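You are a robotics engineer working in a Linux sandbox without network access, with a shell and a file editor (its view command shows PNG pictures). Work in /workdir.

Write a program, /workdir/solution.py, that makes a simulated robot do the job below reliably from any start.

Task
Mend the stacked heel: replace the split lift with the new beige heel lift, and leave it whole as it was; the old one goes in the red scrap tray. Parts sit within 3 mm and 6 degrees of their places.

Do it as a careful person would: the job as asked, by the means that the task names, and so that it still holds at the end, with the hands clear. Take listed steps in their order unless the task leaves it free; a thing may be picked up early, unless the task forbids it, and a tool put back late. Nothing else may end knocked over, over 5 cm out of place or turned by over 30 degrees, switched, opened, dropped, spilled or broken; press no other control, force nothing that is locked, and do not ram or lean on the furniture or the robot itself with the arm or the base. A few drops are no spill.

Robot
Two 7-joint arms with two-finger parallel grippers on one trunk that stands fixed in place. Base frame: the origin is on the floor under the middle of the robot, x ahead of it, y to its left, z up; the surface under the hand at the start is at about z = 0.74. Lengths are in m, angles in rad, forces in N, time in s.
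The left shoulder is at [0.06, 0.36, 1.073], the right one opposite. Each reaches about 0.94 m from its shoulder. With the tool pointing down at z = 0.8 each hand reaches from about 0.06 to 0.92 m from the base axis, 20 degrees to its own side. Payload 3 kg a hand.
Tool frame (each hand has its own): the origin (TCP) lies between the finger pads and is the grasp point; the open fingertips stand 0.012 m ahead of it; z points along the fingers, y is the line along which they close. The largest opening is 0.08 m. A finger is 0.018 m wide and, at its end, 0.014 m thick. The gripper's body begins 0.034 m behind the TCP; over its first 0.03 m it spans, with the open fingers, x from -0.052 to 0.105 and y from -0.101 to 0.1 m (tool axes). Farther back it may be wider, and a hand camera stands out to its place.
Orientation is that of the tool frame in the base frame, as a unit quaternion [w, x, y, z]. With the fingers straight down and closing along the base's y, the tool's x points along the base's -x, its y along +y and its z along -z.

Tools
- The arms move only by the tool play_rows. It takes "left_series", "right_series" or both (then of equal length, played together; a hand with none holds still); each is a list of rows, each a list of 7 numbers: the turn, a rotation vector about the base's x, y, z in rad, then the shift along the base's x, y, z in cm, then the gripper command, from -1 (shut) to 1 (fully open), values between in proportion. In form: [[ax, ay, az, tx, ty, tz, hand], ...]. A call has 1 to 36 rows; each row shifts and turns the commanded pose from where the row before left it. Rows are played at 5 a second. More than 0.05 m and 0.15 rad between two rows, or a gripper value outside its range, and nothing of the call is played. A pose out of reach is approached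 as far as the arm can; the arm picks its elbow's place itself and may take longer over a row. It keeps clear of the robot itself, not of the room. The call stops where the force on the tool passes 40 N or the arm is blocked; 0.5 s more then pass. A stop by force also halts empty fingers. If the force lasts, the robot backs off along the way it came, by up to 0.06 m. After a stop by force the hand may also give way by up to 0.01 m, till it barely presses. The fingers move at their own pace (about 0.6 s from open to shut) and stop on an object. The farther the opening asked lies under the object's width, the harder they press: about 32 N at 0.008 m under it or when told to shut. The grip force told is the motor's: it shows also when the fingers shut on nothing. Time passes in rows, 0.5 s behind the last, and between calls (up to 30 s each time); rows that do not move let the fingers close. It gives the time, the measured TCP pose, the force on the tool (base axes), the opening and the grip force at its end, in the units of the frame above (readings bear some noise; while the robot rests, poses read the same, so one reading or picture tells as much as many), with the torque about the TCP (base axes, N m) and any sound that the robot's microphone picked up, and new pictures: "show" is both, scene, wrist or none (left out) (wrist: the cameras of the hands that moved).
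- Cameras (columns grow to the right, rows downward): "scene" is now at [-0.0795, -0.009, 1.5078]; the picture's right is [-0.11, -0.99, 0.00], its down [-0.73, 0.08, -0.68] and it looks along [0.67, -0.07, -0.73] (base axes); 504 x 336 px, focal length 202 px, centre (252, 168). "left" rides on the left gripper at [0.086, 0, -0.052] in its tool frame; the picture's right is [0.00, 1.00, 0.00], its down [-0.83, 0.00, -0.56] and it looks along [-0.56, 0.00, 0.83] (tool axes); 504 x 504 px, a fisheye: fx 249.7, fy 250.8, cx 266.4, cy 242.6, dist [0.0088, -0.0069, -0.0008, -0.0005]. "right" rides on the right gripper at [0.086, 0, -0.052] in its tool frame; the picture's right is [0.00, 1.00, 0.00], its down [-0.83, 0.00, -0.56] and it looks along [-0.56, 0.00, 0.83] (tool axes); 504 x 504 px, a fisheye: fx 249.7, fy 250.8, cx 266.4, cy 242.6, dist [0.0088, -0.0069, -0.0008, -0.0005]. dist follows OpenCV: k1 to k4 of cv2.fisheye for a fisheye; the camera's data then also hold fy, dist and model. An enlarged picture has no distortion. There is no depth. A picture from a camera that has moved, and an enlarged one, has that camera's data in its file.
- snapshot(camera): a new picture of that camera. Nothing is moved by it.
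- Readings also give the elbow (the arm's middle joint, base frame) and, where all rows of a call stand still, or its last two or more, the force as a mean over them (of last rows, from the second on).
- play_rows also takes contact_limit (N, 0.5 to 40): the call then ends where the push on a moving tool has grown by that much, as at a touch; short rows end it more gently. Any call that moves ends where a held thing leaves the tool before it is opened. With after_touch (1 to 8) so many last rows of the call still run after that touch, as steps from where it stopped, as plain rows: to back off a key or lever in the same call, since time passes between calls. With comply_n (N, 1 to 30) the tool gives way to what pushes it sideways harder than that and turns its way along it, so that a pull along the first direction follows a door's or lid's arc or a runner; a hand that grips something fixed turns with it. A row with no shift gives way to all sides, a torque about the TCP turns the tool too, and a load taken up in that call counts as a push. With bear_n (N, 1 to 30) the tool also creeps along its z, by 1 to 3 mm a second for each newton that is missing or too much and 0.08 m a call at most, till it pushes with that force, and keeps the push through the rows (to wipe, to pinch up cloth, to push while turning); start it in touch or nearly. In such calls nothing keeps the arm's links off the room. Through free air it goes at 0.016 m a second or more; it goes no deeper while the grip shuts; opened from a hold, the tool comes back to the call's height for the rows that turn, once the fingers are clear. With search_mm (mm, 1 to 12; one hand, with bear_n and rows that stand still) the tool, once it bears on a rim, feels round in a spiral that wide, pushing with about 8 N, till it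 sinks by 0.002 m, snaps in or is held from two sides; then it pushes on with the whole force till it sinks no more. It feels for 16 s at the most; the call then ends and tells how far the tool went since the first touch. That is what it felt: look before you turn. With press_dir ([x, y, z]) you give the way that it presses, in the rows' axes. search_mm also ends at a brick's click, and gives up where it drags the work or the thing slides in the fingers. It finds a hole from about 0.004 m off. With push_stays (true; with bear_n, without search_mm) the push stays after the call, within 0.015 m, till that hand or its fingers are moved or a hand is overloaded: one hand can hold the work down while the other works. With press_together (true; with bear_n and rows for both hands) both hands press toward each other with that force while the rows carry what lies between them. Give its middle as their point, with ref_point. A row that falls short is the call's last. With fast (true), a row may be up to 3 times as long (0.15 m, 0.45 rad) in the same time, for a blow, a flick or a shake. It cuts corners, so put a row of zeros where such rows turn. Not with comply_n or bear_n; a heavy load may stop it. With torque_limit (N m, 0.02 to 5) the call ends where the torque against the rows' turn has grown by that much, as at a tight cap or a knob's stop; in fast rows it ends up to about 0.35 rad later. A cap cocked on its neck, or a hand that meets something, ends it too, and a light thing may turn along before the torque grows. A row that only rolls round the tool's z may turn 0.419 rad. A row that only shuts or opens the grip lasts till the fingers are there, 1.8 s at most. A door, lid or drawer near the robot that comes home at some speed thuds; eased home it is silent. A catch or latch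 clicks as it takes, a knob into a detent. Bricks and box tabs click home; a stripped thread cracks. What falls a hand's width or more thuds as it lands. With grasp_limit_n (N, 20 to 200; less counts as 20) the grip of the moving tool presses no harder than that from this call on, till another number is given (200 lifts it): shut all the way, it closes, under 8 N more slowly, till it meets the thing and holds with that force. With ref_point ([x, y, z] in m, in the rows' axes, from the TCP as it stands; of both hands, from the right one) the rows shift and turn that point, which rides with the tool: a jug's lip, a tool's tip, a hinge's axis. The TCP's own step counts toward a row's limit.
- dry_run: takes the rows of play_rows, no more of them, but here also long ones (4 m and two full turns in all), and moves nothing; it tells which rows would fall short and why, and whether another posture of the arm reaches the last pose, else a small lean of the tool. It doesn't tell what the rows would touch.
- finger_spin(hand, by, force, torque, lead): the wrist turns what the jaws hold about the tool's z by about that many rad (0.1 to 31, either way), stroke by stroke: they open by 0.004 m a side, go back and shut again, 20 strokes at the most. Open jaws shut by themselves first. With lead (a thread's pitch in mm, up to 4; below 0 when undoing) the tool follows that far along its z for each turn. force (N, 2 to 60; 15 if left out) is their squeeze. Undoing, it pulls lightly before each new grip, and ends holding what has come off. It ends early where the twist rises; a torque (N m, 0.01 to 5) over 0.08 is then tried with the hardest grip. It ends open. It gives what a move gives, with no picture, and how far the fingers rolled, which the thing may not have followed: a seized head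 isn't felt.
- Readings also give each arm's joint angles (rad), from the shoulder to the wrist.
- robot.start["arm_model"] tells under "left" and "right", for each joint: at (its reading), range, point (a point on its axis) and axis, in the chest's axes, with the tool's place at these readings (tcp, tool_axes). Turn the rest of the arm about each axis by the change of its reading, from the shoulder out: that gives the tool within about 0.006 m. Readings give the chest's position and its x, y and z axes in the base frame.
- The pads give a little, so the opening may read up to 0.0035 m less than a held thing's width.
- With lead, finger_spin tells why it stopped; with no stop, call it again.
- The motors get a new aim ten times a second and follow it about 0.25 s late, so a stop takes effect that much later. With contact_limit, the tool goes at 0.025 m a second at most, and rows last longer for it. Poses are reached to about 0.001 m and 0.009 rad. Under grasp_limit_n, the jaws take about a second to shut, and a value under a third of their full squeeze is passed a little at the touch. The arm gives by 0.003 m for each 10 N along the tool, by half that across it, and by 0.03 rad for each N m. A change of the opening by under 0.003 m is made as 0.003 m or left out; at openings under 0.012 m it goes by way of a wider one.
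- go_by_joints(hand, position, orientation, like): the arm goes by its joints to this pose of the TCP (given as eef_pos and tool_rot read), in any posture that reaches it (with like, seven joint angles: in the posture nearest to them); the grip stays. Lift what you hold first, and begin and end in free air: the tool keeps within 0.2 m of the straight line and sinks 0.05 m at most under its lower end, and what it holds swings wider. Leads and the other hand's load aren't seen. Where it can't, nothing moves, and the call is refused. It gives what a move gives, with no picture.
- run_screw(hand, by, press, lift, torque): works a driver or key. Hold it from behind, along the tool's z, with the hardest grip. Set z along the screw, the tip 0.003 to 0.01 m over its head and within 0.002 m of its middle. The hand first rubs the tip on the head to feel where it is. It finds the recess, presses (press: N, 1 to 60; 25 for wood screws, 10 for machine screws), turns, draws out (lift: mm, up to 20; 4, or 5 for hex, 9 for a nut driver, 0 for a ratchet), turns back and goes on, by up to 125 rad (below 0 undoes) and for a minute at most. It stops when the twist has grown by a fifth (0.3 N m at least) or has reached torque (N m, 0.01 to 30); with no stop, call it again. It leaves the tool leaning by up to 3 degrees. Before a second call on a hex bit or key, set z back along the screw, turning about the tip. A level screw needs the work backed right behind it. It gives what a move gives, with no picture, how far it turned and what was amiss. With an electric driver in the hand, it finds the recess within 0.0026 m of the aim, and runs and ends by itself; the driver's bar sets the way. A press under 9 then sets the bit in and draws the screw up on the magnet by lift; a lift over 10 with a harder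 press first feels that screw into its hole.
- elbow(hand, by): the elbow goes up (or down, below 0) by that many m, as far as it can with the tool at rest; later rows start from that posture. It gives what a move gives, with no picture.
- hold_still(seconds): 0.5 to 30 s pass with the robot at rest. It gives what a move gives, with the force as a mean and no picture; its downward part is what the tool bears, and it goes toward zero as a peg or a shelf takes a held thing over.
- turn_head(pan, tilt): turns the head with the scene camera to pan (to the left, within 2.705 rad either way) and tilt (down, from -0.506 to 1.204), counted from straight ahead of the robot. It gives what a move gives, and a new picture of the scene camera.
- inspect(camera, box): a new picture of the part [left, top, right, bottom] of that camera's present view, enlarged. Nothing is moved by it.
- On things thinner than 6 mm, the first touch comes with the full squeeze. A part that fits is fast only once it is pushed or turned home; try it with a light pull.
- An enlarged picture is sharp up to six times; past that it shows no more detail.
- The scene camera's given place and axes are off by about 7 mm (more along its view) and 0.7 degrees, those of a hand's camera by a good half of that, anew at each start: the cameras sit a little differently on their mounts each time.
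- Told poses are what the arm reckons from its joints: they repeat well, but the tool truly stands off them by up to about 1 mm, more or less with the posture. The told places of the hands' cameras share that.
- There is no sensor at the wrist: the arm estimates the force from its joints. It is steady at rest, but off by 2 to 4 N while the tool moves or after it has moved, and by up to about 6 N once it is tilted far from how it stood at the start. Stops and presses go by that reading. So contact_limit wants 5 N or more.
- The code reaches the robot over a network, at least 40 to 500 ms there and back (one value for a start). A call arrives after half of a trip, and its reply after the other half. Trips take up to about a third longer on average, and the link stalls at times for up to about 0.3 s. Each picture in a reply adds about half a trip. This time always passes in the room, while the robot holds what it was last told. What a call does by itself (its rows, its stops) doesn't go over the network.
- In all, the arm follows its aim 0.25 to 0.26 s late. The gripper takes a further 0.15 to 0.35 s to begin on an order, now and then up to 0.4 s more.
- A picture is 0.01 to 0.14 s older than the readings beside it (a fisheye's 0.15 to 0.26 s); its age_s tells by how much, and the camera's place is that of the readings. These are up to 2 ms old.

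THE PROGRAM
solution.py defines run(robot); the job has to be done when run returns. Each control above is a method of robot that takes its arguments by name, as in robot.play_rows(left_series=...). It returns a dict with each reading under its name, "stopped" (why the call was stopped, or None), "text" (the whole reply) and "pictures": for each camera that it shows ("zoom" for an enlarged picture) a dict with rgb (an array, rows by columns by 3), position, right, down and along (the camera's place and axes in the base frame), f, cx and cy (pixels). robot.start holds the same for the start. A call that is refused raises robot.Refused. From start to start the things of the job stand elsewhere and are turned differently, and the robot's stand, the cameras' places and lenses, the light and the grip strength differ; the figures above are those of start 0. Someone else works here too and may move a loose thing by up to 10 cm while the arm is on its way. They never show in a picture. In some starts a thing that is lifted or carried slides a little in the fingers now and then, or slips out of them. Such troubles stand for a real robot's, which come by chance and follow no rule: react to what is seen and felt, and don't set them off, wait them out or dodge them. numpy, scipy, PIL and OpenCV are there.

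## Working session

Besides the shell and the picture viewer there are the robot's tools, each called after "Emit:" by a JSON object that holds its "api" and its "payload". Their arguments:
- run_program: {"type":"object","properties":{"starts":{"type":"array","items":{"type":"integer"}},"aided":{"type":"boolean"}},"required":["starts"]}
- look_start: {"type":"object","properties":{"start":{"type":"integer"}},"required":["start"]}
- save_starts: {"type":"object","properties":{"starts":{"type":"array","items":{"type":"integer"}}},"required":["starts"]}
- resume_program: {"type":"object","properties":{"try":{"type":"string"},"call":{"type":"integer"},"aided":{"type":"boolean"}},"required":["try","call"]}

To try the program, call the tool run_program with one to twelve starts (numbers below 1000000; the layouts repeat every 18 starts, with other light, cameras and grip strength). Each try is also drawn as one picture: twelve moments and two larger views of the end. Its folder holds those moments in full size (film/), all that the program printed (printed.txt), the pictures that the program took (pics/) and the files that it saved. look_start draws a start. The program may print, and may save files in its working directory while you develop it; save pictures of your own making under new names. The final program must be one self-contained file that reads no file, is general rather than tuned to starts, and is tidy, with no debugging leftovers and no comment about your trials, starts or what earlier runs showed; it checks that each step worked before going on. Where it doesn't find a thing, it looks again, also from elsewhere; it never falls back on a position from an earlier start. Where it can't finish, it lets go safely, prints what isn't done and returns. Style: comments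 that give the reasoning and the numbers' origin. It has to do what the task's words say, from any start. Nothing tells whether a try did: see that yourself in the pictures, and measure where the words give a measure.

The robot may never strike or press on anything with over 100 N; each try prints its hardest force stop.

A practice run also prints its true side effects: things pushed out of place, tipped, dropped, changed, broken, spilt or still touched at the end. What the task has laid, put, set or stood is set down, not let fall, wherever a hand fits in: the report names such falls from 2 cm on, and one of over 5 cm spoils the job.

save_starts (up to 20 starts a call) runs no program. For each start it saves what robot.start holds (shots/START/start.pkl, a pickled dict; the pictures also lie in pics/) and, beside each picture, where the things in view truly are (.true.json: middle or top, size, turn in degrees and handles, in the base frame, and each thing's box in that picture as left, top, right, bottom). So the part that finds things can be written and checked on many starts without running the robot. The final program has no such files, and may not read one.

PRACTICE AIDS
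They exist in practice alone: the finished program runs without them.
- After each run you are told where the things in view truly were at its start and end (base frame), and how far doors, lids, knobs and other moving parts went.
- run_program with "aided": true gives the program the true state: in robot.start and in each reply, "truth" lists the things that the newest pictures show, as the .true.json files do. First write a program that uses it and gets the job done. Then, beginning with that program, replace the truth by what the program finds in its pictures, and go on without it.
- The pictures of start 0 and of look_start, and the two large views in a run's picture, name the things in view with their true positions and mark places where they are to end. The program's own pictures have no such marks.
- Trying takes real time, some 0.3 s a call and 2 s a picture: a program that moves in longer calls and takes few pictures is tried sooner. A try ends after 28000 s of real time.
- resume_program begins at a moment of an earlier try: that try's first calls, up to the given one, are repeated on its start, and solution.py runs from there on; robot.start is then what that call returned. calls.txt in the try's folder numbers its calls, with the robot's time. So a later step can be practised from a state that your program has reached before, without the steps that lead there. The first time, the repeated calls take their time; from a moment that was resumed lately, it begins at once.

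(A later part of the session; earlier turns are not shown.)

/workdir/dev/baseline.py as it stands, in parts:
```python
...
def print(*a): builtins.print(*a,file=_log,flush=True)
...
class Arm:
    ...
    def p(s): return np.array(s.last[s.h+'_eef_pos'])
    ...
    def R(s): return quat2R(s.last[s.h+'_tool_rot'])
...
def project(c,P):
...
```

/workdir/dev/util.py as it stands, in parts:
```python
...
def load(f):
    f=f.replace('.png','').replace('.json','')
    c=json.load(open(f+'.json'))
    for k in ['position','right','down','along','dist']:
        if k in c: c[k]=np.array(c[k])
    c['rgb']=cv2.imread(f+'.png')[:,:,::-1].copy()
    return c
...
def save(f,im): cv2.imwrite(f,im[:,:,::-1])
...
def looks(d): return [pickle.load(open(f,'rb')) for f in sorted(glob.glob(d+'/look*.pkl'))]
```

View /tmp/a.png

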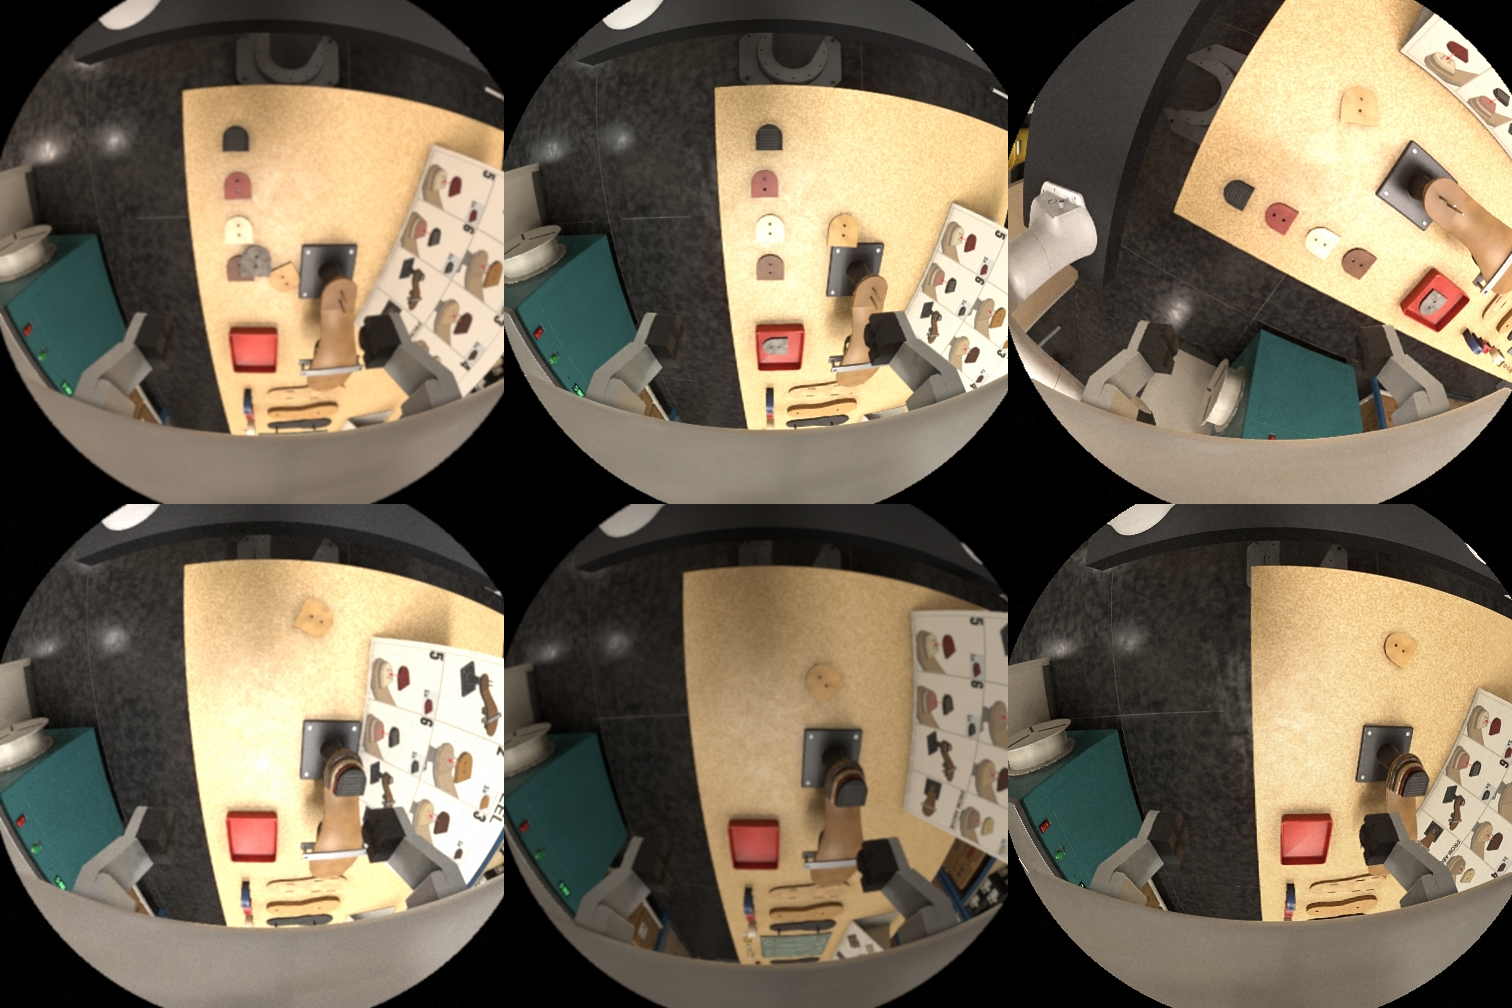

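```bash
cd /workdir; cat > dev/fit0.py <<'EOF'
import numpy as np, cv2
from scipy.spatial.transform import Rotation as Rot
from scipy.optimize import least_squares
from util import *
DIM={'top':(0.044,0.044),'red':(0.047,0.0465),'cream':(0.051,0.05),'brown':(0.055,0.0535),'new':(0.059,0.057),'split':(0.059,0.057)}
def outline(L,W,step=0.002):
    r=W/2; xc=-L/2+r
    a=np.linspace(np.pi/2,1.5*np.pi,int(np.pi*r/step)+1)[1:-1]
    P=[np.stack([xc+r*np.cos(a),r*np.sin(a)],1)]; N=[np.stack([np.cos(a),np.sin(a)],1)]; K=[np.zeros(len(a))]
    xs=np.arange(xc+step/2,L/2-step*0.7,step)
    for s in (1,-1): P.append(np.stack([xs,0*xs+s*r],1)); N.append(np.tile([0,s],(len(xs),1))); K.append(np.ones(len(xs)))
    ys=np.linspace(-r+step,r-step,int(W/step)); P.append(np.stack([0*ys+L/2,ys],1)); N.append(np.tile([1,0],(len(ys),1))); K.append(2*np.ones(len(ys)))
    return np.vstack(P),np.vstack(N),np.concatenate(K)
def model(nm):
    P,N,K=outline(*DIM[nm]); n=len(P)
    P3=[np.c_[P,np.zeros(n)],np.c_[P,np.full(n,-0.008)]]; N3=[np.c_[N,np.zeros(n)]]*2; KK=[K,K+3]
    if nm!='top':
        a=np.arange(12)*np.pi/6
        for x in (-0.009,0.009):
            d=np.stack([np.cos(a),np.sin(a),0*a],1); P3.append(d*0.00275+[x,0,0]); N3.append(d); KK.append(np.full(12,6 if x<0 else 7))
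    return np.vstack(P3),np.vstack(N3),np.concatenate(KK)
def corrected(c,m):
    A=np.stack([c['right'],c['down'],c['along']],1); u,s,vt=np.linalg.svd(A); A=u@vt
    A2=A@Rot.from_rotvec(m[3:6]).as_matrix(); d=dict(c)
    d['position']=c['position']+A@m[:3]; d['right'],d['down'],d['along']=A2.T
    if len(m)>6: d['f']=c['f']*(1+m[6])
    return d
def place(P,x): return P@Rot.from_rotvec(x[3:6]).as_matrix().T+x[:3]
def edges(c,uv,nn,rng):
    if 'I' not in c: c['I']=cv2.GaussianBlur(np.log(c['rgb'].astype(np.float32)+20),(0,0),1.0)
    s=np.arange(-rng-1,rng+1.01,0.5); t=np.arange(-3,4,1.5); tt=np.stack([-nn[:,1],nn[:,0]],1)
    G=uv[:,None,None]+s[None,:,None,None]*nn[:,None,None]+t[None,None,:,None]*tt[:,None,None]-0.5
    G=G.astype(np.float32).reshape(len(uv),-1,2)
    V=cv2.remap(c['I'],G[...,0],G[...,1],cv2.INTER_LINEAR,borderMode=cv2.BORDER_REPLICATE).reshape(len(uv),len(s),len(t),3).mean(2)
    g=np.linalg.norm(V[:,2:]-V[:,:-2],axis=2); s=s[1:-1]
    pk=(g[:,1:-1]>=g[:,:-2])&(g[:,1:-1]>g[:,2:])
    sc=np.where(pk,np.sqrt(g[:,1:-1])*np.exp(-0.5*(s[1:-1]/rng)**2),0); j=sc.argmax(1)+1; i=np.arange(len(uv))
    a,b,cc=g[i,j-1],g[i,j],g[i,j+1]
    off=s[j]+0.5*0.5*(a-cc)/np.minimum(a-2*b+cc,-1e-6)
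    return off,np.where(sc.max(1)>0,b,0)
def measure(c,m,nm,x,rng,holes=True):
    P,N,K=model(nm); cc=corrected(c,m); Pw=place(P,x); R=Rot.from_rotvec(x[3:]).as_matrix(); Nw=N@R.T
    v=cc['position']-Pw; v/=np.linalg.norm(v,axis=1)[:,None]
    vis=(K<3)|((K>5)&holes)|((K<6)&((v*Nw).sum(1)>0.12))
    uv=project(cc,Pw); T=np.cross([0,0,1],N)@R.T; t=project(cc,Pw+T*1e-4)-uv; t/=np.linalg.norm(t,axis=1)[:,None]
    nn=np.stack([t[:,1],-t[:,0]],1); o=project(cc,Pw+Nw*1e-4)-uv; nn*=np.sign((nn*o).sum(1))[:,None]
    scale=(nn*o).sum(1)/1e-1
    vis&=(uv>4).all(1)&(uv<500).all(1)
    off,g=edges(c,uv[vis],nn[vis],rng); ok=g>0.015
    return dict(P=P[vis][ok],K=K[vis][ok],nn=nn[vis][ok],tg=(uv[vis]+off[:,None]*nn[vis])[ok],g=g[ok],scale=scale[vis][ok],n=vis.sum())
def resid(c,m,x,M): return ((project(corrected(c,m),place(M['P'],x))-M['tg'])*M['nn']).sum(1)
def coarse(c,m,nm,x,span=0.012):
    # translation search on oriented gradients
    I=cv2.GaussianBlur(np.log(c['rgb'].astype(np.float32)+20),(0,0),2.5); gx=cv2.Sobel(I,-1,1,0)/8; gy=cv2.Sobel(I,-1,0,1)/8
    P,N,K=model(nm); cc=corrected(c,m); R=Rot.from_rotvec(x[3:]).as_matrix(); Pw=place(P,x); Nw=N@R.T
    v=cc['position']-Pw; v/=np.linalg.norm(v,axis=1)[:,None]; vis=(K<3)|((K<6)&((v*Nw).sum(1)>0.12)); Pw=Pw[vis]; N=N[vis]
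    uv=project(cc,Pw); t=project(cc,Pw+np.cross([0,0,1],N)@R.T*1e-4)-uv; t/=np.linalg.norm(t,axis=1)[:,None]; nn=np.stack([t[:,1],-t[:,0]],1)
    g=np.arange(-span,span+1e-9,0.0008); D=np.stack(np.meshgrid(g,g,np.arange(-0.012,0.0121,0.0012)),-1).reshape(-1,3)
    U=np.clip(project(cc,(Pw[None]+D[:,None]).reshape(-1,3)).reshape(len(D),-1,2),0,503).astype(int)
    a=gx[U[...,1],U[...,0]]; b=gy[U[...,1],U[...,0]]
    gn=np.linalg.norm(a*nn[:,0,None]+b*nn[:,1,None],axis=2); gt=np.linalg.norm(-a*nn[:,1,None]+b*nn[:,0,None],axis=2)
    s=np.sqrt(np.maximum(gn-2*gt,0)).mean(1); x=x.copy(); x[:3]+=D[s.argmax()]; return x
def refine(c,m,nm,x,free=(0,1,2,5),holes=True):
    free=list(free)
    for rng in (6,4,3,2.5,2):
        M=measure(c,m,nm,x,rng,holes)
        def f(p): y=x.copy(); y[free]=p; return resid(c,m,y,M)
        x=x.copy(); x[free]=least_squares(f,x[free],loss='cauchy',f_scale=0.7,x_scale=[1e-3 if i<3 else 0.02 for i in free]).x
    return x,M
def draw(c,m,x,M):
    im=c['rgb'].copy(); uv=project(corrected(c,m),place(M['P'],x)); r=resid(c,m,x,M)
    for (u,v),e in zip(uv,r): cv2.circle(im,(int(u),int(v)),1,(0,255,0) if abs(e)<1 else (255,0,255),-1)
    return im
EOF
cat > dev/t1.py <<'EOF'
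import sys; sys.path.insert(0,'dev')
from fit0 import *
runs=['runs/008_start1']+[f'runs/009_start{s}' for s in (0,2,4,7,9,11,12,14)]
ims=[]; import pickle
out={}
for d in runs:
    L=looks(d); H=np.array([t['centre'] for t in L[0]['truth']+L[1]['truth']+L[2]['truth'] if t['name']=='rubber top piece'][0])
    obs=[]
    for l in L:
        if l['tag'] in('far','near'):
            x=np.r_[H[:2],0.88,0,0,0]; m=np.zeros(6)
            x=coarse(l['pic'],m,'top',x); x,M=refine(l['pic'],m,'top',x); obs.append((l['pic'],M))
            if d[-2:] in('t0','12','t9'): ims.append(cv2.resize(draw(l['pic'],m,x,M),None,fx=0.75,fy=0.75,interpolation=cv2.INTER_AREA))
    x0=np.r_[H[:2],0.88,0,0,0]
    for n in (6,7):
        def f(p):
            x=x0.copy(); x[[0,1,5]]+=p[:3]; return np.concatenate([resid(c,p[3:],x,M) for c,M in obs])
        r=least_squares(f,np.zeros(3+n),loss='cauchy',f_scale=1.0,x_scale=1e-3)
        print(d[-8:],'heel',np.round(r.x[:3]*1e3,2),'t',np.round(r.x[3:6]*1e3,2),'rot',np.round(np.degrees(r.x[6:9]),2),'f',np.round(r.x[9:],4),'med',np.round(np.median(abs(r.fun)),2))
        if n==6: out[d]=r.x[3:]
pickle.dump(out,open('/tmp/mounts.pkl','wb'))
save('/tmp/a.png',np.vstack([np.hstack(ims[i*4:i*4+4]) for i in range(3)]))
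EOF
time python3 dev/t1.py
```

```text
8_start1 heel [ -1.15   1.41 -70.21] t [ 2.48 -2.34  4.67] rot [-0.75 -2.2   3.76] f [] med 0.6
8_start1 heel [ -1.15   1.43 -45.8 ] t [ 1.22 -3.24 -5.3 ] rot [-1.11 -1.64  2.65] f [0.0869] med 0.56
9_start0 heel [ 0.4  -0.05 38.46] t [-3.55 -1.46  8.23] rot [ 0.03  1.51 -1.65] f [] med 0.59
9_start0 heel [ 0.4  -0.05 38.2 ] t [-3.55 -1.8   6.17] rot [-0.16  1.49 -1.64] f [0.0195] med 0.6
9_start2 heel [-0.63  0.27 33.67] t [-4.28  1.09  1.82] rot [-0.11  1.47 -1.47] f [] med 0.62
9_start2 heel [-0.63  0.27 34.05] t [-4.31  1.    1.25] rot [-0.16  1.47 -1.48] f [0.0051] med 0.64
9_start4 heel [-1.11  0.95 -3.45] t [-2.49  0.8   0.28] rot [-0.08  0.37  0.51] f [] med 0.79
9_start4 heel [-1.11  0.96 -2.2 ] t [-2.55  0.36 -3.07] rot [-0.31  0.39  0.48] f [0.0292] med 0.85
9_start7 heel [-0.05 -1.35  5.57] t [-6.87 -7.78 -3.15] rot [-3.88  0.85 -0.82] f [] med 2.12
9_start7 heel [ 0.1  -1.31  4.11] t [ -3.32  -6.37 -31.5 ] rot [-2.5  -0.44  0.32] f [0.2127] med 1.23
9_start9 heel [ 0.26  1.14 29.98] t [-6.16  4.13  3.96] rot [-0.65  1.96 -1.48] f [] med 1.08
9_start9 heel [ 0.27  1.18 64.41] t [ -9.96   4.29 -12.19] rot [-0.62  3.14 -3.08] f [0.1351] med 0.88
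_start11 heel [-0.62  0.5  -2.37] t [ 3.18 -5.02  3.12] rot [-0.8  -0.11 -0.61] f [] med 1.44
_start11 heel [-0.71  1.2  42.03] t [ -0.05  -6.81 -21.23] rot [-1.    1.36 -2.29] f [0.1738] med 0.69
_start12 heel [ 0.41 -1.18 22.17] t [-0.5  -6.99  4.53] rot [ 0.16  1.26 -0.76] f [] med 0.58
_start12 heel [ 0.47 -1.2  60.1 ] t [ -4.26 -21.85 -56.34] rot [-4.95  1.69 -2.21] f [0.5817] med 0.89
_start14 heel [-0.54 -0.11 12.54] t [-0.84  1.61 -3.56] rot [-0.02  0.5  -0.98] f [] med 0.66
_start14 heel [-0.54 -0.1  12.72] t [-0.84  1.55 -4.16] rot [-0.05  0.5  -0.98] f [0.005] med 0.67
real	0m11.784s
user	0m14.170s
sys	0m1.583s
```

View /tmp/a.png

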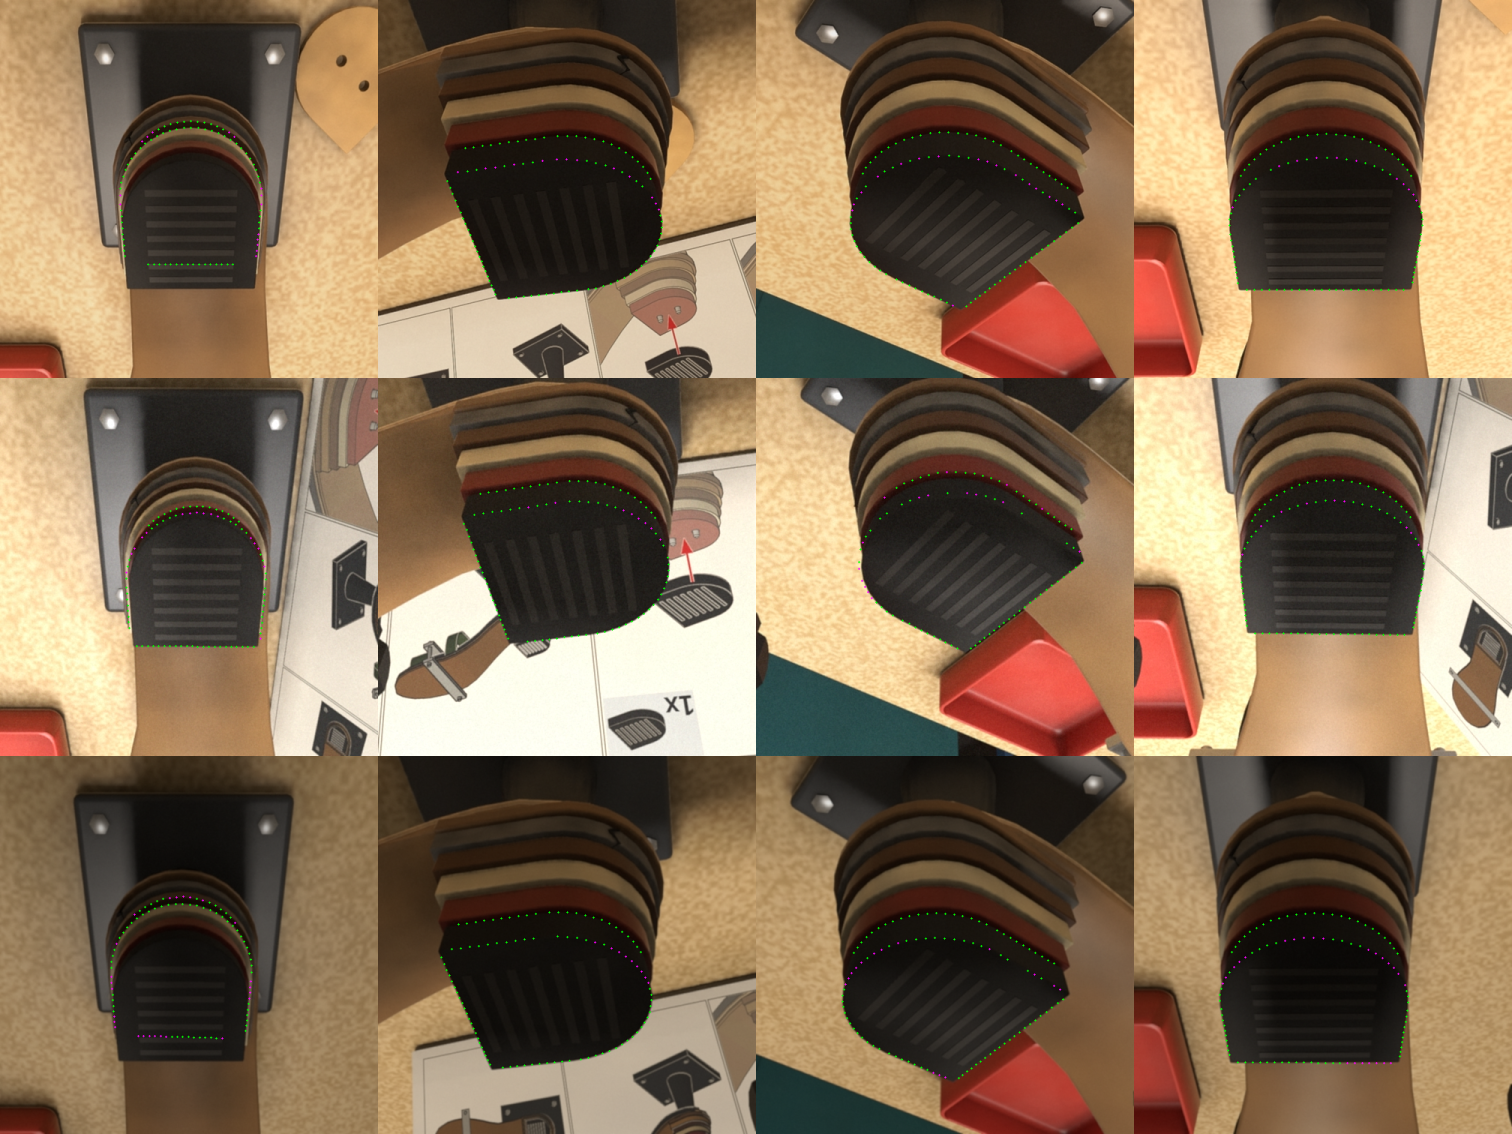

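```bash
cd /workdir; python3 - <<'EOF'
s=open('dev/fit0.py').read()
s=s.replace("cv2.GaussianBlur(np.log(c['rgb'].astype(np.float32)+20),(0,0),1.0)","cv2.GaussianBlur(c['rgb'].astype(np.float32),(0,0),1.0)")
s=s.replace("def edges(c,uv,nn,rng):","def edges(c,uv,nn,rng,dark=False):")
s=s.replace("    g=np.linalg.norm(V[:,2:]-V[:,:-2],axis=2); s=s[1:-1]","    g=np.linalg.norm((V[:,2:]-V[:,:-2])/(V.mean(1)[:,None]+20),axis=2); s=s[1:-1]\n    if dark: g=np.maximum(((V[:,2:]-V[:,:-2])/(V.mean(1)[:,None]+20))[...,0],0)")
s=s.replace("    vis&=(uv>4)","    if nm=='top': vis&=(K>2)|((v*Nw).sum(1)<0.03)\n    vis&=(uv>4)")
s=s.replace("edges(c,uv[vis],nn[vis],rng)","edges(c,uv[vis],nn[vis],rng,nm=='top')")
s=s.replace("    s=np.sqrt(np.maximum(gn-2*gt,0)).mean(1);","""    s=np.sqrt(np.maximum(gn-2*gt,0))
    if nm=='top':
        o=project(cc,Pw+N@R.T*1e-4)-uv; nn=nn*np.sign((nn*o).sum(1))[:,None]
        gn=a[...,0]*nn[:,0]+b[...,0]*nn[:,1]; ins=np.clip(U-(5*nn).astype(int),0,503)
        Ii=I[ins[...,1],ins[...,0]]; dk=np.exp(-(np.maximum(Ii[...,0]-Ii[...,1]-0.1,0)/0.2)**2-(np.maximum(Ii[...,0]-np.log(90),0)/0.3)**2)
        s=np.sqrt(np.clip(gn,0,0.05))*dk
    s=s.mean(1);""")
open('dev/fit0.py','w').write(s)
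s=open('dev/t1.py').read()
s=s.replace("refine(l['pic'],m,'top',x)","refine(l['pic'],m,'top',x,free=(0,1,2,3,4,5))")
open('dev/t1.py','w').write(s)
EOF
time python3 dev/t1.py
```

```text
8_start1 heel [ -1.18   1.35 -41.82] t [ 0.66 -0.87  5.08] rot [-0.19 -1.61  2.24] f [] med 0.41
8_start1 heel [ -1.16   1.36 -49.01] t [ 1.73 -0.73  1.53] rot [-0.13 -2.01  2.58] f [0.0293] med 0.34
9_start0 heel [ 0.36 -0.17 39.74] t [-3.37 -0.32  9.04] rot [ 0.36  1.41 -1.65] f [] med 0.33
9_start0 heel [ 0.44 -0.2  30.54] t [-1.71 -0.01  4.19] rot [ 0.47  0.65 -1.16] f [0.0421] med 0.47
9_start2 heel [-0.78  0.26 29.23] t [-4.51  3.14  4.61] rot [ 0.33  1.61 -1.13] f [] med 0.54
9_start2 heel [ -0.71   0.39 -53.07] t [  5.62   4.05 -11.81] rot [ 0.64 -2.29  2.62] f [0.1346] med 0.53
9_start4 heel [ -0.88   0.77 -35.65] t [1.82 4.3  0.14] rot [ 1.42 -1.52  2.06] f [] med 0.55
9_start4 heel [ -0.88   0.77 -35.02] t [1.75 4.27 0.46] rot [ 1.41 -1.49  2.02] f [-0.0025] med 0.55
9_start7 heel [ 0.4  -1.16  5.87] t [-3.64  2.13 -8.86] rot [ 1.05 -0.4  -0.01] f [] med 0.5
9_start7 heel [ 0.4  -1.16 -3.29] t [ -2.46   2.16 -10.82] rot [ 1.06 -0.82  0.41] f [0.0142] med 0.54
9_start9 heel [  0.67   1.17 -24.44] t [0.56 6.98 5.01] rot [ 0.29 -1.13  0.68] f [] med 0.87
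9_start9 heel [  0.61   1.12 -59.16] t [  5.59   8.63 -14.4 ] rot [ 0.92 -2.79  2.73] f [0.1604] med 0.83
_start11 heel [-0.91  1.54 65.98] t [-5.72 -3.54  1.53] rot [-0.07  3.95 -3.51] f [] med 0.8
_start11 heel [-0.85  1.35 13.71] t [ 1.86 -4.37 -8.49] rot [-0.26  0.84 -1.04] f [0.0765] med 0.67
_start12 heel [ 0.41 -1.13 35.53] t [-2.86 -4.2   7.09] rot [ 0.83  2.18 -1.39] f [] med 0.53
_start12 heel [ 0.48 -1.09 21.99] t [-1.24 -4.25  1.75] rot [ 0.78  1.51 -0.77] f [0.0448] med 0.51
_start14 heel [-0.36 -0.23 -3.71] t [ 1.    4.95 -1.61] rot [ 1.03 -0.4  -0.09] f [] med 0.48
_start14 heel [-0.36 -0.23 -3.58] t [ 0.97  4.94 -1.53] rot [ 1.03 -0.38 -0.1 ] f [-0.0006] med 0.48
real	0m14.390s
user	0m16.383s
sys	0m2.105s
```

```bash
cd /workdir; cat > dev/t2.py <<'EOF'
import sys; sys.path.insert(0,'dev')
from fit0 import *
runs=['runs/008_start1']+[f'runs/009_start{s}' for s in (0,2,4,7,9,11,12,14)]
ims=[]; import pickle
out={}; RES={}
ZB=dict(top=0.88,red=0.872,cream=0.864,brown=0.856,split=0.848,new=0.848)
for d in runs:
    L=looks(d); H=np.array([t['centre'] for t in L[0]['truth']+L[1]['truth']+L[2]['truth'] if t['name']=='rubber top piece'][0])
    obs=[]
    for l in L:
        if l['tag'] in('near',):
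            x=np.r_[H[:2],0.88,0,0,0]; m=np.zeros(6)
            x=coarse(l['pic'],m,'top',x); x,M=refine(l['pic'],m,'top',x,free=(0,1,2,3,4,5)); obs.append((l['pic'],M))
    x0=np.r_[H[:2],0.88,0,0,0]
    def f(p):
        x=x0.copy(); x[[0,1,5]]+=p[:3]; return np.concatenate([resid(c,p[3:],x,M)*0.3 for c,M in obs]+[p[3:6]/0.006,p[6:9]/0.004])
    r=least_squares(f,np.zeros(9),loss='soft_l1',f_scale=1.0,x_scale=1e-3); m=r.x[3:]
    print(d[-8:],'heel',np.round(r.x[:3]*1e3,2),'t',np.round(m[:3]*1e3,2),'rot',np.round(np.degrees(m[3:]),2),'med',np.round(np.median(abs(r.fun))/0.3,2))
    out[d]=m
    for l in L:
        tg=l['tag'].split()
        if tg[0] in('pre','held','after'):
            nm=tg[1]
            x=np.r_[H[:2]+r.x[:2],ZB[nm],0,0,0] if tg[0]!='held' else np.r_[l['p']-[0,0,0.0055],0,0,0]
            x=coarse(l['pic'],m,nm,x,0.002) if 0 else x
            x,M=refine(l['pic'],m,nm,x,free=(0,1,2,5),holes=tg[0]=='held')
            x,M=refine(l['pic'],m,nm,x,free=(0,1,2,4,5) if tg[0]=='held' else (0,1,2,5),holes=tg[0]=='held')
            e=resid(l['pic'],m,x,M)
            ref=np.r_[H[:2],ZB[nm]] if tg[0]!='held' else l['p']
            if d[-2:] in ('t1','12','14'): print('   %-12s'%l['tag'],np.round((x[:3]-ref)*1e3,2),np.round(np.degrees(x[3:]),2),'inl %.2f'%((abs(e)<1).sum()/M['n']))
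            for k in range(8):
                s=(M['K']==k)&(abs(e)<2.5)
                if s.sum()>3: RES.setdefault((tg[0],nm,k),[]).append(np.mean(e[s]/M['scale'][s]))
            if d[-2:] in ('t1',) and tg[0]!='after': ims.append(cv2.resize(draw(l['pic'],m,x,M),None,fx=0.6,fy=0.6,interpolation=cv2.INTER_AREA))
pickle.dump(out,open('/tmp/mounts.pkl','wb'))
for t in ('pre','held'):
  for nm in ZB: print(t,nm,[(k,round(float(np.median(RES[(t,nm,k)])),2)) for k in range(8) if (t,nm,k) in RES])
save('/tmp/a.png',np.vstack([np.hstack(ims[i*5:i*5+5]) for i in range(2)]))
EOF
time python3 dev/t2.py
```

```text
8_start1 heel [-1.11  1.62  0.66] t [-3.43  0.45  5.33] rot [0.27 0.04 0.08] med 0.98
   pre top      [-2.58  1.83  0.77] [0.   0.   0.87] inl 0.68
   pre red      [ 0.3   1.33 -1.35] [ 0.    0.   -0.07] inl 0.68
   pre cream    [ 1.14  1.16 -1.35] [ 0.    0.   -0.61] inl 0.60
   pre brown    [ 0.37  1.25 -1.46] [ 0.    0.   -0.38] inl 0.66
   pre split    [ 0.95  1.63 -1.33] [ 0.    0.   -0.98] inl 0.62
   held new     [ 1.09  0.58 -5.7 ] [ 0.    0.18 -0.37] inl 0.75
   after new    [ 0.8   0.47 -2.2 ] [ 0.    0.   -0.06] inl 0.71
   held brown   [ 0.67  0.52 -6.53] [0.   0.77 0.53] inl 0.71
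   after brown  [-2.39  1.06  1.36] [0.   0.   0.52] inl 0.45
   held cream   [-0.18  0.42 -7.02] [ 0.    0.94 -0.6 ] inl 0.60
   after cream  [ 0.22  0.22 -2.11] [0.   0.   0.28] inl 0.75
   held red     [ 1.98  0.51 -6.72] [0.   0.32 0.11] inl 0.71
   after red    [ 0.29  0.74 -1.39] [ 0.    0.   -0.13] inl 0.78
   held top     [ 0.73  0.   -6.54] [0.   1.47 0.44] inl 0.60
   after top    [-1.58  1.21  0.5 ] [0.   0.   0.27] inl 0.67
9_start0 heel [ 0.52 -0.35  4.34] t [-0.06  0.59  9.01] rot [0.74 0.02 0.01] med 0.81
9_start2 heel [-0.67  0.35  1.4 ] t [-0.61  4.41  3.31] rot [ 1.04 -0.01 -0.01] med 0.82
9_start4 heel [-0.86  0.89  3.76] t [-2.16  2.18  1.57] rot [0.28 0.03 0.05] med 0.89
9_start7 heel [ 0.35 -1.25  5.38] t [-4.22  0.61 -8.58] rot [ 0.31 -0.1  -0.05] med 1.53
9_start9 heel [0.61 1.12 0.47] t [-1.74  7.61  4.04] rot [ 0.72 -0.04 -0.04] med 1.47
_start11 heel [ -0.78   1.39 -10.3 ] t [ 4.1  -2.76  0.18] rot [0.46 0.08 0.05] med 0.84
_start12 heel [ 0.46 -1.09  3.87] t [ 2.3  -3.23  5.93] rot [1.4  0.08 0.06] med 0.69
   pre top      [ 1.13 -0.92 -0.62] [0.   0.   1.34] inl 0.67
   pre red      [ 1.15 -1.   -1.5 ] [0.   0.   0.97] inl 0.55
   pre cream    [ 1.49 -1.28 -0.  ] [0.   0.   1.41] inl 0.57
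   pre brown    [ 1.45 -1.85 -1.08] [0.   0.   0.93] inl 0.54
   pre split    [ 0.83 -1.15 -1.21] [0.   0.   0.57] inl 0.56
   held new     [ 2.43 -0.64 -7.07] [0.   1.2  0.57] inl 0.59
   after new    [ 2.   -0.5  -2.54] [ 0.    0.   -1.16] inl 0.64
   held brown   [ 0.88 -0.59 -5.96] [0.   0.43 2.77] inl 0.45
   after brown  [ 0.81 -1.57 -0.52] [0.   0.   3.59] inl 0.62
_start14 heel [-0.24 -0.33 -6.51] t [ 0.17  4.33 -1.69] rot [0.74 0.   0.  ] med 0.65
   pre top      [-0.96  0.12  0.53] [ 0.    0.   -0.58] inl 0.71
   pre red      [-0.83  0.34 -0.31] [ 0.    0.   -0.76] inl 0.64
   pre cream    [ 2.55 -0.65 -1.78] [0.   0.   0.04] inl 0.75
   pre brown    [ 2.67 -0.3  -2.1 ] [0. 0. 0.] inl 0.67
   pre split    [-0.26  0.03 -0.56] [ 0.    0.   -0.56] inl 0.56
   held new     [ 2.3  -0.51 -8.18] [ 0.   -0.05 -0.24] inl 0.82
   after new    [ 2.03 -0.16 -2.47] [ 0.    0.   -0.28] inl 0.76
   held brown   [ 1.85 -0.41 -7.16] [0.   0.61 0.47] inl 0.76
   after brown  [ 1.16 -0.03 -2.06] [0.   0.   0.52] inl 0.78
   held cream   [ 2.57 -0.59 -7.33] [ 0.    0.71 -0.31] inl 0.87
   after cream  [ 2.67  0.12 -2.66] [ 0.    0.   -0.66] inl 0.85
   held red     [ 2.69 -0.36 -7.13] [ 0.    0.21 -0.71] inl 0.72
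   after red    [-0.69 -0.49  0.36] [ 0.    0.   -0.35] inl 0.57
   held top     [ 1.79 -0.51 -6.97] [0.   1.91 0.14] inl 0.83
   after top    [-0.24 -0.06  0.34] [ 0.    0.   -0.63] inl 0.70
pre top [(0, 0.25), (1, -0.01), (2, -0.01), (3, -0.04)]
pre red [(0, 0.03), (1, -0.04), (2, 0.03), (3, 0.05)]
pre cream [(0, 0.02), (1, -0.02), (2, 0.38), (3, -0.03)]
pre brown [(0, -0.0), (1, -0.04), (2, 0.06), (3, 0.01)]
pre split [(0, 0.05), (1, -0.01), (2, 0.27), (3, -0.04)]
pre new []
held top [(0, -0.01), (1, 0.02), (2, -0.0), (3, 0.01)]
held red [(0, -0.11), (1, -0.11), (2, 0.03), (3, 0.07), (6, 0.18), (7, 0.18)]
held cream [(0, -0.01), (1, -0.05), (2, -0.1), (3, 0.02), (6, 0.19), (7, 0.19)]
held brown [(0, -0.14), (1, -0.03), (2, 0.04), (3, 0.09), (6, 0.16), (7, 0.23)]
held split []
held new [(0, -0.05), (1, -0.03), (2, 0.01), (3, 0.05), (6, 0.18), (7, 0.21)]
real	0m14.165s
user	0m15.797s
sys	0m1.494s
```

View /tmp/a.png

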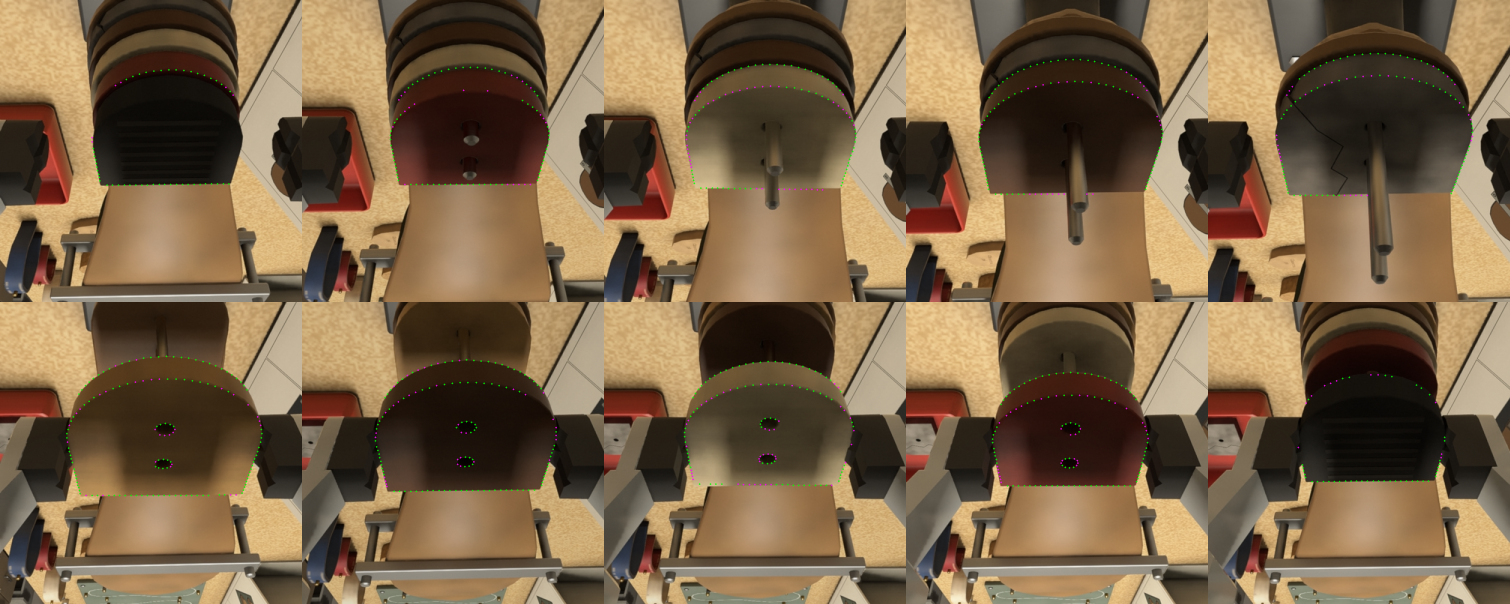

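```bash
cd /workdir; cat > dev/t3.py <<'EOF'
import sys; sys.path.insert(0,'dev')
from fit0 import *
import fit0, pickle
runs=['runs/008_start1']+[f'runs/009_start{s}' for s in (0,2,4,7,9,11,12,14)]
mounts=pickle.load(open('/tmp/mounts.pkl','rb'))
SZ={'top':0.044,'red':0.047,'cream':0.051,'brown':0.055,'new':0.059}
def tru(l,nm):
    for t in l['truth']:
        if (nm=='top' and t['name']=='rubber top piece') or (nm!='top' and t['name']=='heel lift' and abs(t['size'][0]-SZ[nm])<0.001): return t
ims=[]
acc={}
for d in runs:
    m=mounts[d]
    for l in looks(d):
        tg=l['tag'].split()
        if tg[0]=='low':
            nm=tg[1]; t=tru(l,nm)
            if t is None: continue
            x=np.r_[t['centre'][:2],0.748,0,0,np.radians(t['yaw'])]
            x=coarse(l['pic'],m,nm,x,0.003); x,M=refine(l['pic'],m,nm,x,free=(0,1,2,5)); x,M=refine(l['pic'],m,nm,x,free=(0,1,2,5))
            # back-project top edge points on the fitted plane
            cc=corrected(l['pic'],m); ray=cc['along']+((M['tg'][:,0]-cc['cx'])/cc['f'])[:,None]*cc['right']+((M['tg'][:,1]-cc['cy'])/cc['f'])[:,None]*cc['down']
            Z=x[2]+M['P'][:,2]; Q=cc['position']+ray*((Z-cc['position'][2])/ray[:,2])[:,None]; Q=(Q-x[:3])@Rot.from_rotvec(x[3:]).as_matrix()
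            K=M['K']; W=np.median(Q[(K==1)&(Q[:,1]>0),1])-np.median(Q[(K==1)&(Q[:,1]<0),1]); s=DIM[nm][1]/W
            br=np.median(Q[K==2,0]); apex=lambda k:np.median((Q[:,0]+Q[:,1]**2/DIM[nm][1])[(K==k)&(abs(Q[:,1])<0.008)]) if ((K==k)&(abs(Q[:,1])<0.008)).any() else np.nan
            h=[Q[K==k,0].mean() for k in (6,7)] if nm!='top' else [np.nan]*2
            hr=np.median(np.hypot(Q[K==6,0]-h[0],Q[K==6,1])) if nm!='top' else np.nan
            print(d[-8:],nm,'err',np.round((x[:3]-np.r_[t['centre'][:2],0.748])*1e3,1),'W %.2f L %.2f Lbot %.2f holes from breast %.2f %.2f r %.2f'%(W*1e3,(br-apex(0))*s*1e3,(br-apex(3))*s*1e3,(br-h[0])*s*1e3,(br-h[1])*s*1e3,hr*1e3*s))
            if nm=='new': ims.append(cv2.resize(draw(l['pic'],m,x,M),None,fx=0.6,fy=0.6,interpolation=cv2.INTER_AREA))
ims+= [0*ims[0]]*4
save('/tmp/a.png',np.vstack([np.hstack(ims[i*4:i*4+4]) for i in range(2)]))
EOF
time python3 dev/t3.py 2>&1 | grep -v Warn
```

```text
  return _methods._mean(a, axis=axis, dtype=dtype,
  ret = ret.dtype.type(ret / rcount)
  h=[Q[K==k,0].mean() for k in (6,7)] if nm!='top' else [np.nan]*2
8_start1 new err [ 0.3  1.3 -1.9] W 57.17 L 57.87 Lbot 57.85 holes from breast 38.15 20.25 r 2.62
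8_start1 brown err [-0.1  0.6 -1.5] W 53.71 L 54.02 Lbot 53.81 holes from breast 36.07 18.16 r 2.62
8_start1 cream err [ 0.   0.8 -2. ] W 50.04 L 50.38 Lbot 50.43 holes from breast 34.42 16.37 r 2.63
8_start1 red err [ 0.4  0.4 -1.7] W 46.76 L 45.89 Lbot 45.71 holes from breast 32.09 14.18 r 2.68
8_start1 top err [-3.2 -0.3 -2.8] W 44.60 L nan Lbot 42.87 holes from breast nan nan r nan
9_start0 new err [ 1.8 -0.6 -1.4] W 56.65 L 58.95 Lbot nan holes from breast 38.85 20.70 r 2.61
9_start4 new err [ 0.2 -0.3 -1.8] W 57.42 L 57.74 Lbot 58.32 holes from breast 38.05 20.14 r 2.62
9_start7 new err [ 2.1 -2.9 -2.6] W 57.37 L 57.72 Lbot nan holes from breast 38.27 20.38 r 2.56
9_start7 new err [ 3.4 -0.9 -2.3] W 57.55 L 57.85 Lbot 57.86 holes from breast 38.04 20.18 r 2.60
9_start7 brown err [ 3.1 -2.1 -2.2] W 53.82 L 53.99 Lbot 53.75 holes from breast 36.06 18.15 r 2.61
9_start7 cream err [ 3.8 -0.3 -2.1] W 50.03 L 50.47 Lbot 50.51 holes from breast 34.49 16.44 r 2.60
9_start9 new err [0.9 0.2 8.3] W nan L nan Lbot nan holes from breast nan nan r nan
_start11 new err [-1.   1.8 -1.6] W 57.37 L 57.84 Lbot nan holes from breast 38.38 20.41 r 2.52
_start12 new err [ 2.1 -0.8 -2. ] W 57.19 L 57.08 Lbot 57.73 holes from breast 37.55 19.77 r 2.53
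_start12 brown err [ 1.8 -1.3 -2.3] W 53.62 L 53.47 Lbot 53.34 holes from breast 35.71 17.88 r 2.63
_start12 cream err [ 2.4 -0.9 -2.8] W 50.16 L 49.99 Lbot 49.86 holes from breast 34.13 16.23 r 2.56
_start14 new err [ 0.5  1.7 -1.8] W 57.22 L 58.06 Lbot 57.84 holes from breast 38.21 20.28 r 2.60
_start14 brown err [ 1.6 -0.3 -2.2] W 53.81 L 53.89 Lbot 53.81 holes from breast 36.06 18.17 r 2.67
_start14 cream err [ 2.4 -0.7 -2.7] W 50.09 L 50.33 Lbot 50.35 holes from breast 34.39 16.37 r 2.67
_start14 red err [ 2.3 -0.4 -2.2] W 46.83 L 45.76 Lbot 45.62 holes from breast 32.03 14.15 r 2.70
_start14 top err [-0.4 -0.3 -4.5] W 44.03 L nan Lbot 43.40 holes from breast nan nan r nan
real	0m2.179s
user	0m3.305s
sys	0m0.248s
```

View /tmp/a.png

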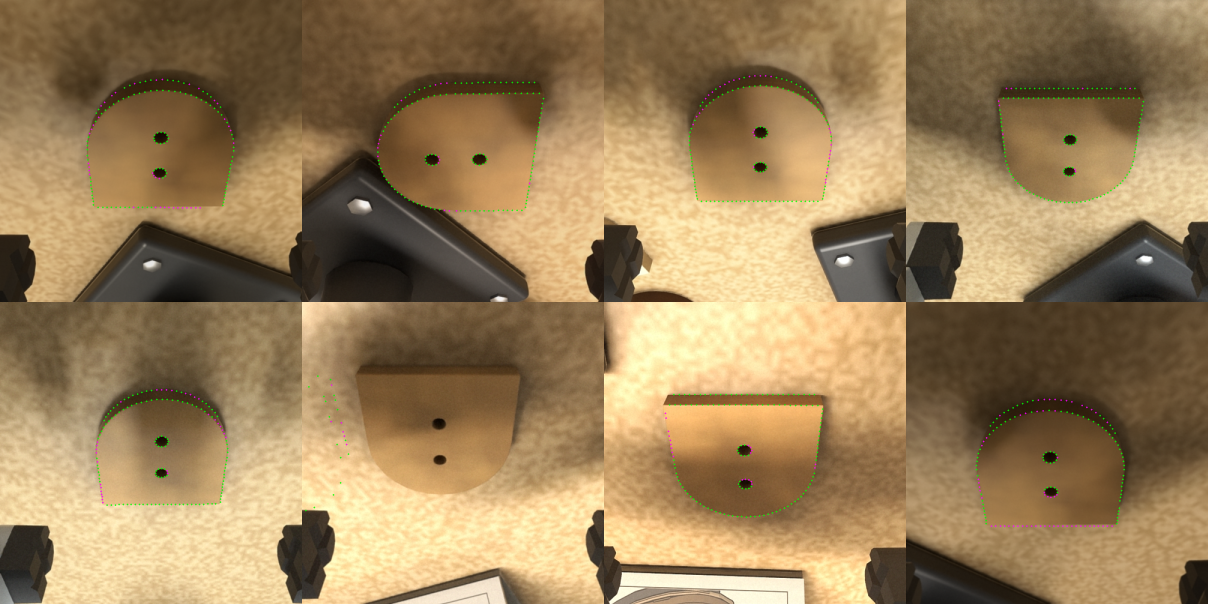

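```bash
cd /workdir; cat > dev/t4.py <<'EOF'
import sys; sys.path.insert(0,'dev')
from fit0 import *
import fit0, pickle
from scipy.sparse import lil_matrix
runs=['runs/008_start1']+[f'runs/009_start{s}' for s in (0,2,4,7,9,11,12,14)]
mounts=pickle.load(open('/tmp/mounts.pkl','rb'))
SZ={'top':0.044,'red':0.047,'cream':0.051,'brown':0.055,'new':0.059}
names=list(SZ)
def tru(l,nm):
    for t in l['truth']:
        if (nm=='top' and t['name']=='rubber top piece') or (nm!='top' and t['name']=='heel lift' and abs(t['size'][0]-SZ[nm])<0.001): return t
DIM.update(top=(0.0436,0.044),red=(0.0466,0.0464),cream=(0.0508,0.05),brown=(0.0546,0.0535),new=(0.0586,0.057))
obs=[]; objs=[]
for ri,d in enumerate(runs):
    m=mounts[d]; L=looks(d); H=np.array([t['centre'] for t in L[0]['truth']+L[1]['truth']+L[2]['truth'] if t['name']=='rubber top piece'][0])
    objs.append(np.r_[H[:2],0.88,0,0,0]); hi=len(objs)-1; prev=None
    for l in L:
        tg=l['tag'].split()
        if tg[0] in('near','far'): nm='top'; x=objs[hi].copy(); oi=hi
        elif tg[0] in('low','high'):
            nm=tg[1]; t=tru(l,nm)
            if t is None or np.linalg.norm(np.array(t['centre'][:2])-l['P'][:2])>0.01: continue
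            x=np.r_[t['centre'][:2],0.748,0,0,np.radians(t['yaw'])]
            if prev is None or prev!=(nm,t['centre']): objs.append(x.copy())
            prev=(nm,t['centre']); oi=len(objs)-1
        else: continue
        x=coarse(l['pic'],m,nm,x,0.004); x,M=refine(l['pic'],m,nm,x,free=(0,1,2,3,4,5)); x,M=refine(l['pic'],m,nm,x,free=(0,1,2,3,4,5))
        e=resid(l['pic'],m,x,M); q=(abs(e)<1).sum()/M['n']
        if q<0.6: print('skip',d,l['tag'],q); continue
        obs.append((ri,oi,nm,l['pic'],M))
def deform(M,nm,g):
    i=names.index(nm); dL,dW=g[2*i:2*i+2]; L,W=DIM[nm]; P=M['P'].copy(); K=M['K']; o=K<6
    xc=-L/2+W/2; arc=(K%3==0)&o
    P[arc,0]=xc-dL/2+dW/2+(P[arc,0]-xc)*(1+dW/W); P[o,1]*=1+dW/W; P[(K%3==2)&o,0]+=dL/2
    P[(K>2)&o,2]-=g[10] if nm!='top' else g[13]
    P[K==6,0]+=-g[11]+g[12]; P[K==7,0]+=g[11]+g[12]
    return P
ng=14; nr=len(runs)
def f(p):
    g=p[:ng]; ms=p[ng:ng+6*nr].reshape(-1,6); os_=p[ng+6*nr:].reshape(-1,3); out=[]
    for ri,oi,nm,c,M in obs:
        x=objs[oi].copy(); x[[0,1,5]]+=os_[oi]
        out.append(resid(c,ms[ri],x,dict(M,P=deform(M,nm,g)))*0.3)
    return np.concatenate(out+[(ms/np.r_[[0.006]*3,[0.005]*3]).ravel(),g/0.002])
p0=np.r_[np.zeros(ng),np.concatenate([mounts[d] for d in runs]),np.zeros(3*len(objs))]
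r=least_squares(f,p0,loss='soft_l1',f_scale=0.4,x_scale=1e-3,max_nfev=25)
g=r.x[:ng]
for i,nm in enumerate(names): print(nm,np.round((np.array(DIM[nm])+g[2*i:2*i+2])*1e3,2))
print('dthick, dhalfspacing, dhole, dthick top',np.round(g[10:]*1e3,2),'med',np.median(abs(r.fun))/0.3)
ms=r.x[ng:ng+6*nr].reshape(-1,6)
for d,m in zip(runs,ms): print(d,np.round(m[:3]*1e3,1),np.round(np.degrees(m[3:]),2))
pickle.dump(dict(zip(runs,ms)),open('/tmp/mounts2.pkl','wb'))
EOF
time python3 dev/t4.py 2>&1 | grep -v Warn
```

```text
top [43.89 44.08]
red [46.14 46.12]
cream [50.24 49.03]
brown [53.94 52.89]
new [58.22 56.41]
dthick, dhalfspacing, dhole, dthick top [-0.17 -0.1   0.01  1.05] med 0.5447317914005345
runs/008_start1 [-6.1 -0.5  5.4] [-0.13  1.25  0.04]
runs/009_start0 [-1.2 -0.2  9.3] [ 0.38  0.57 -0.52]
runs/009_start2 [-0.6  1.6  4. ] [-0.19 -0.02 -0.1 ]
runs/009_start4 [-2.4  1.9  1.1] [0.27 0.11 0.26]
runs/009_start7 [-4.3 -0.  -9.6] [ 0.25 -0.12 -0.55]
runs/009_start9 [-1.7  6.5  5.2] [ 0.13 -0.04 -0.14]
runs/009_start11 [ 3.4 -2.8  0.4] [ 0.44  0.25 -0.73]
runs/009_start12 [ 2.2 -5.7  5.8] [ 0.41  0.12 -0.02]
runs/009_start14 [ 1.   3.3 -2.4] [ 0.46 -0.34 -0.01]
real	0m25.512s
user	0m35.082s
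sys	0m0.764s
```

```bash
cd /workdir; python3 - <<'EOF'
import sys; sys.path.insert(0,'dev')
from fit0 import *
L=looks('runs/009_start14')
ims=[]
def enh(a): return np.clip(255*(a/255.)**0.55,0,255).astype(np.uint8)
for tag,box in [('near',(70,130)),('held top',(70,100)),('low top',(110,130)),('held red',(60,100)),('low red',(110,130)),('pre cream',(60,100))]:
    l=[l for l in L if l['tag']==tag][0]
    im=l['pic']['rgb'][box[1]:box[1]+230,box[0]:box[0]+230]
    ims.append(cv2.resize(enh(im),None,fx=2,fy=2,interpolation=cv2.INTER_CUBIC))
save('/tmp/a.png',np.vstack([np.hstack(ims[:3]),np.hstack(ims[3:])]))
EOF
```

```text
(no output)
```

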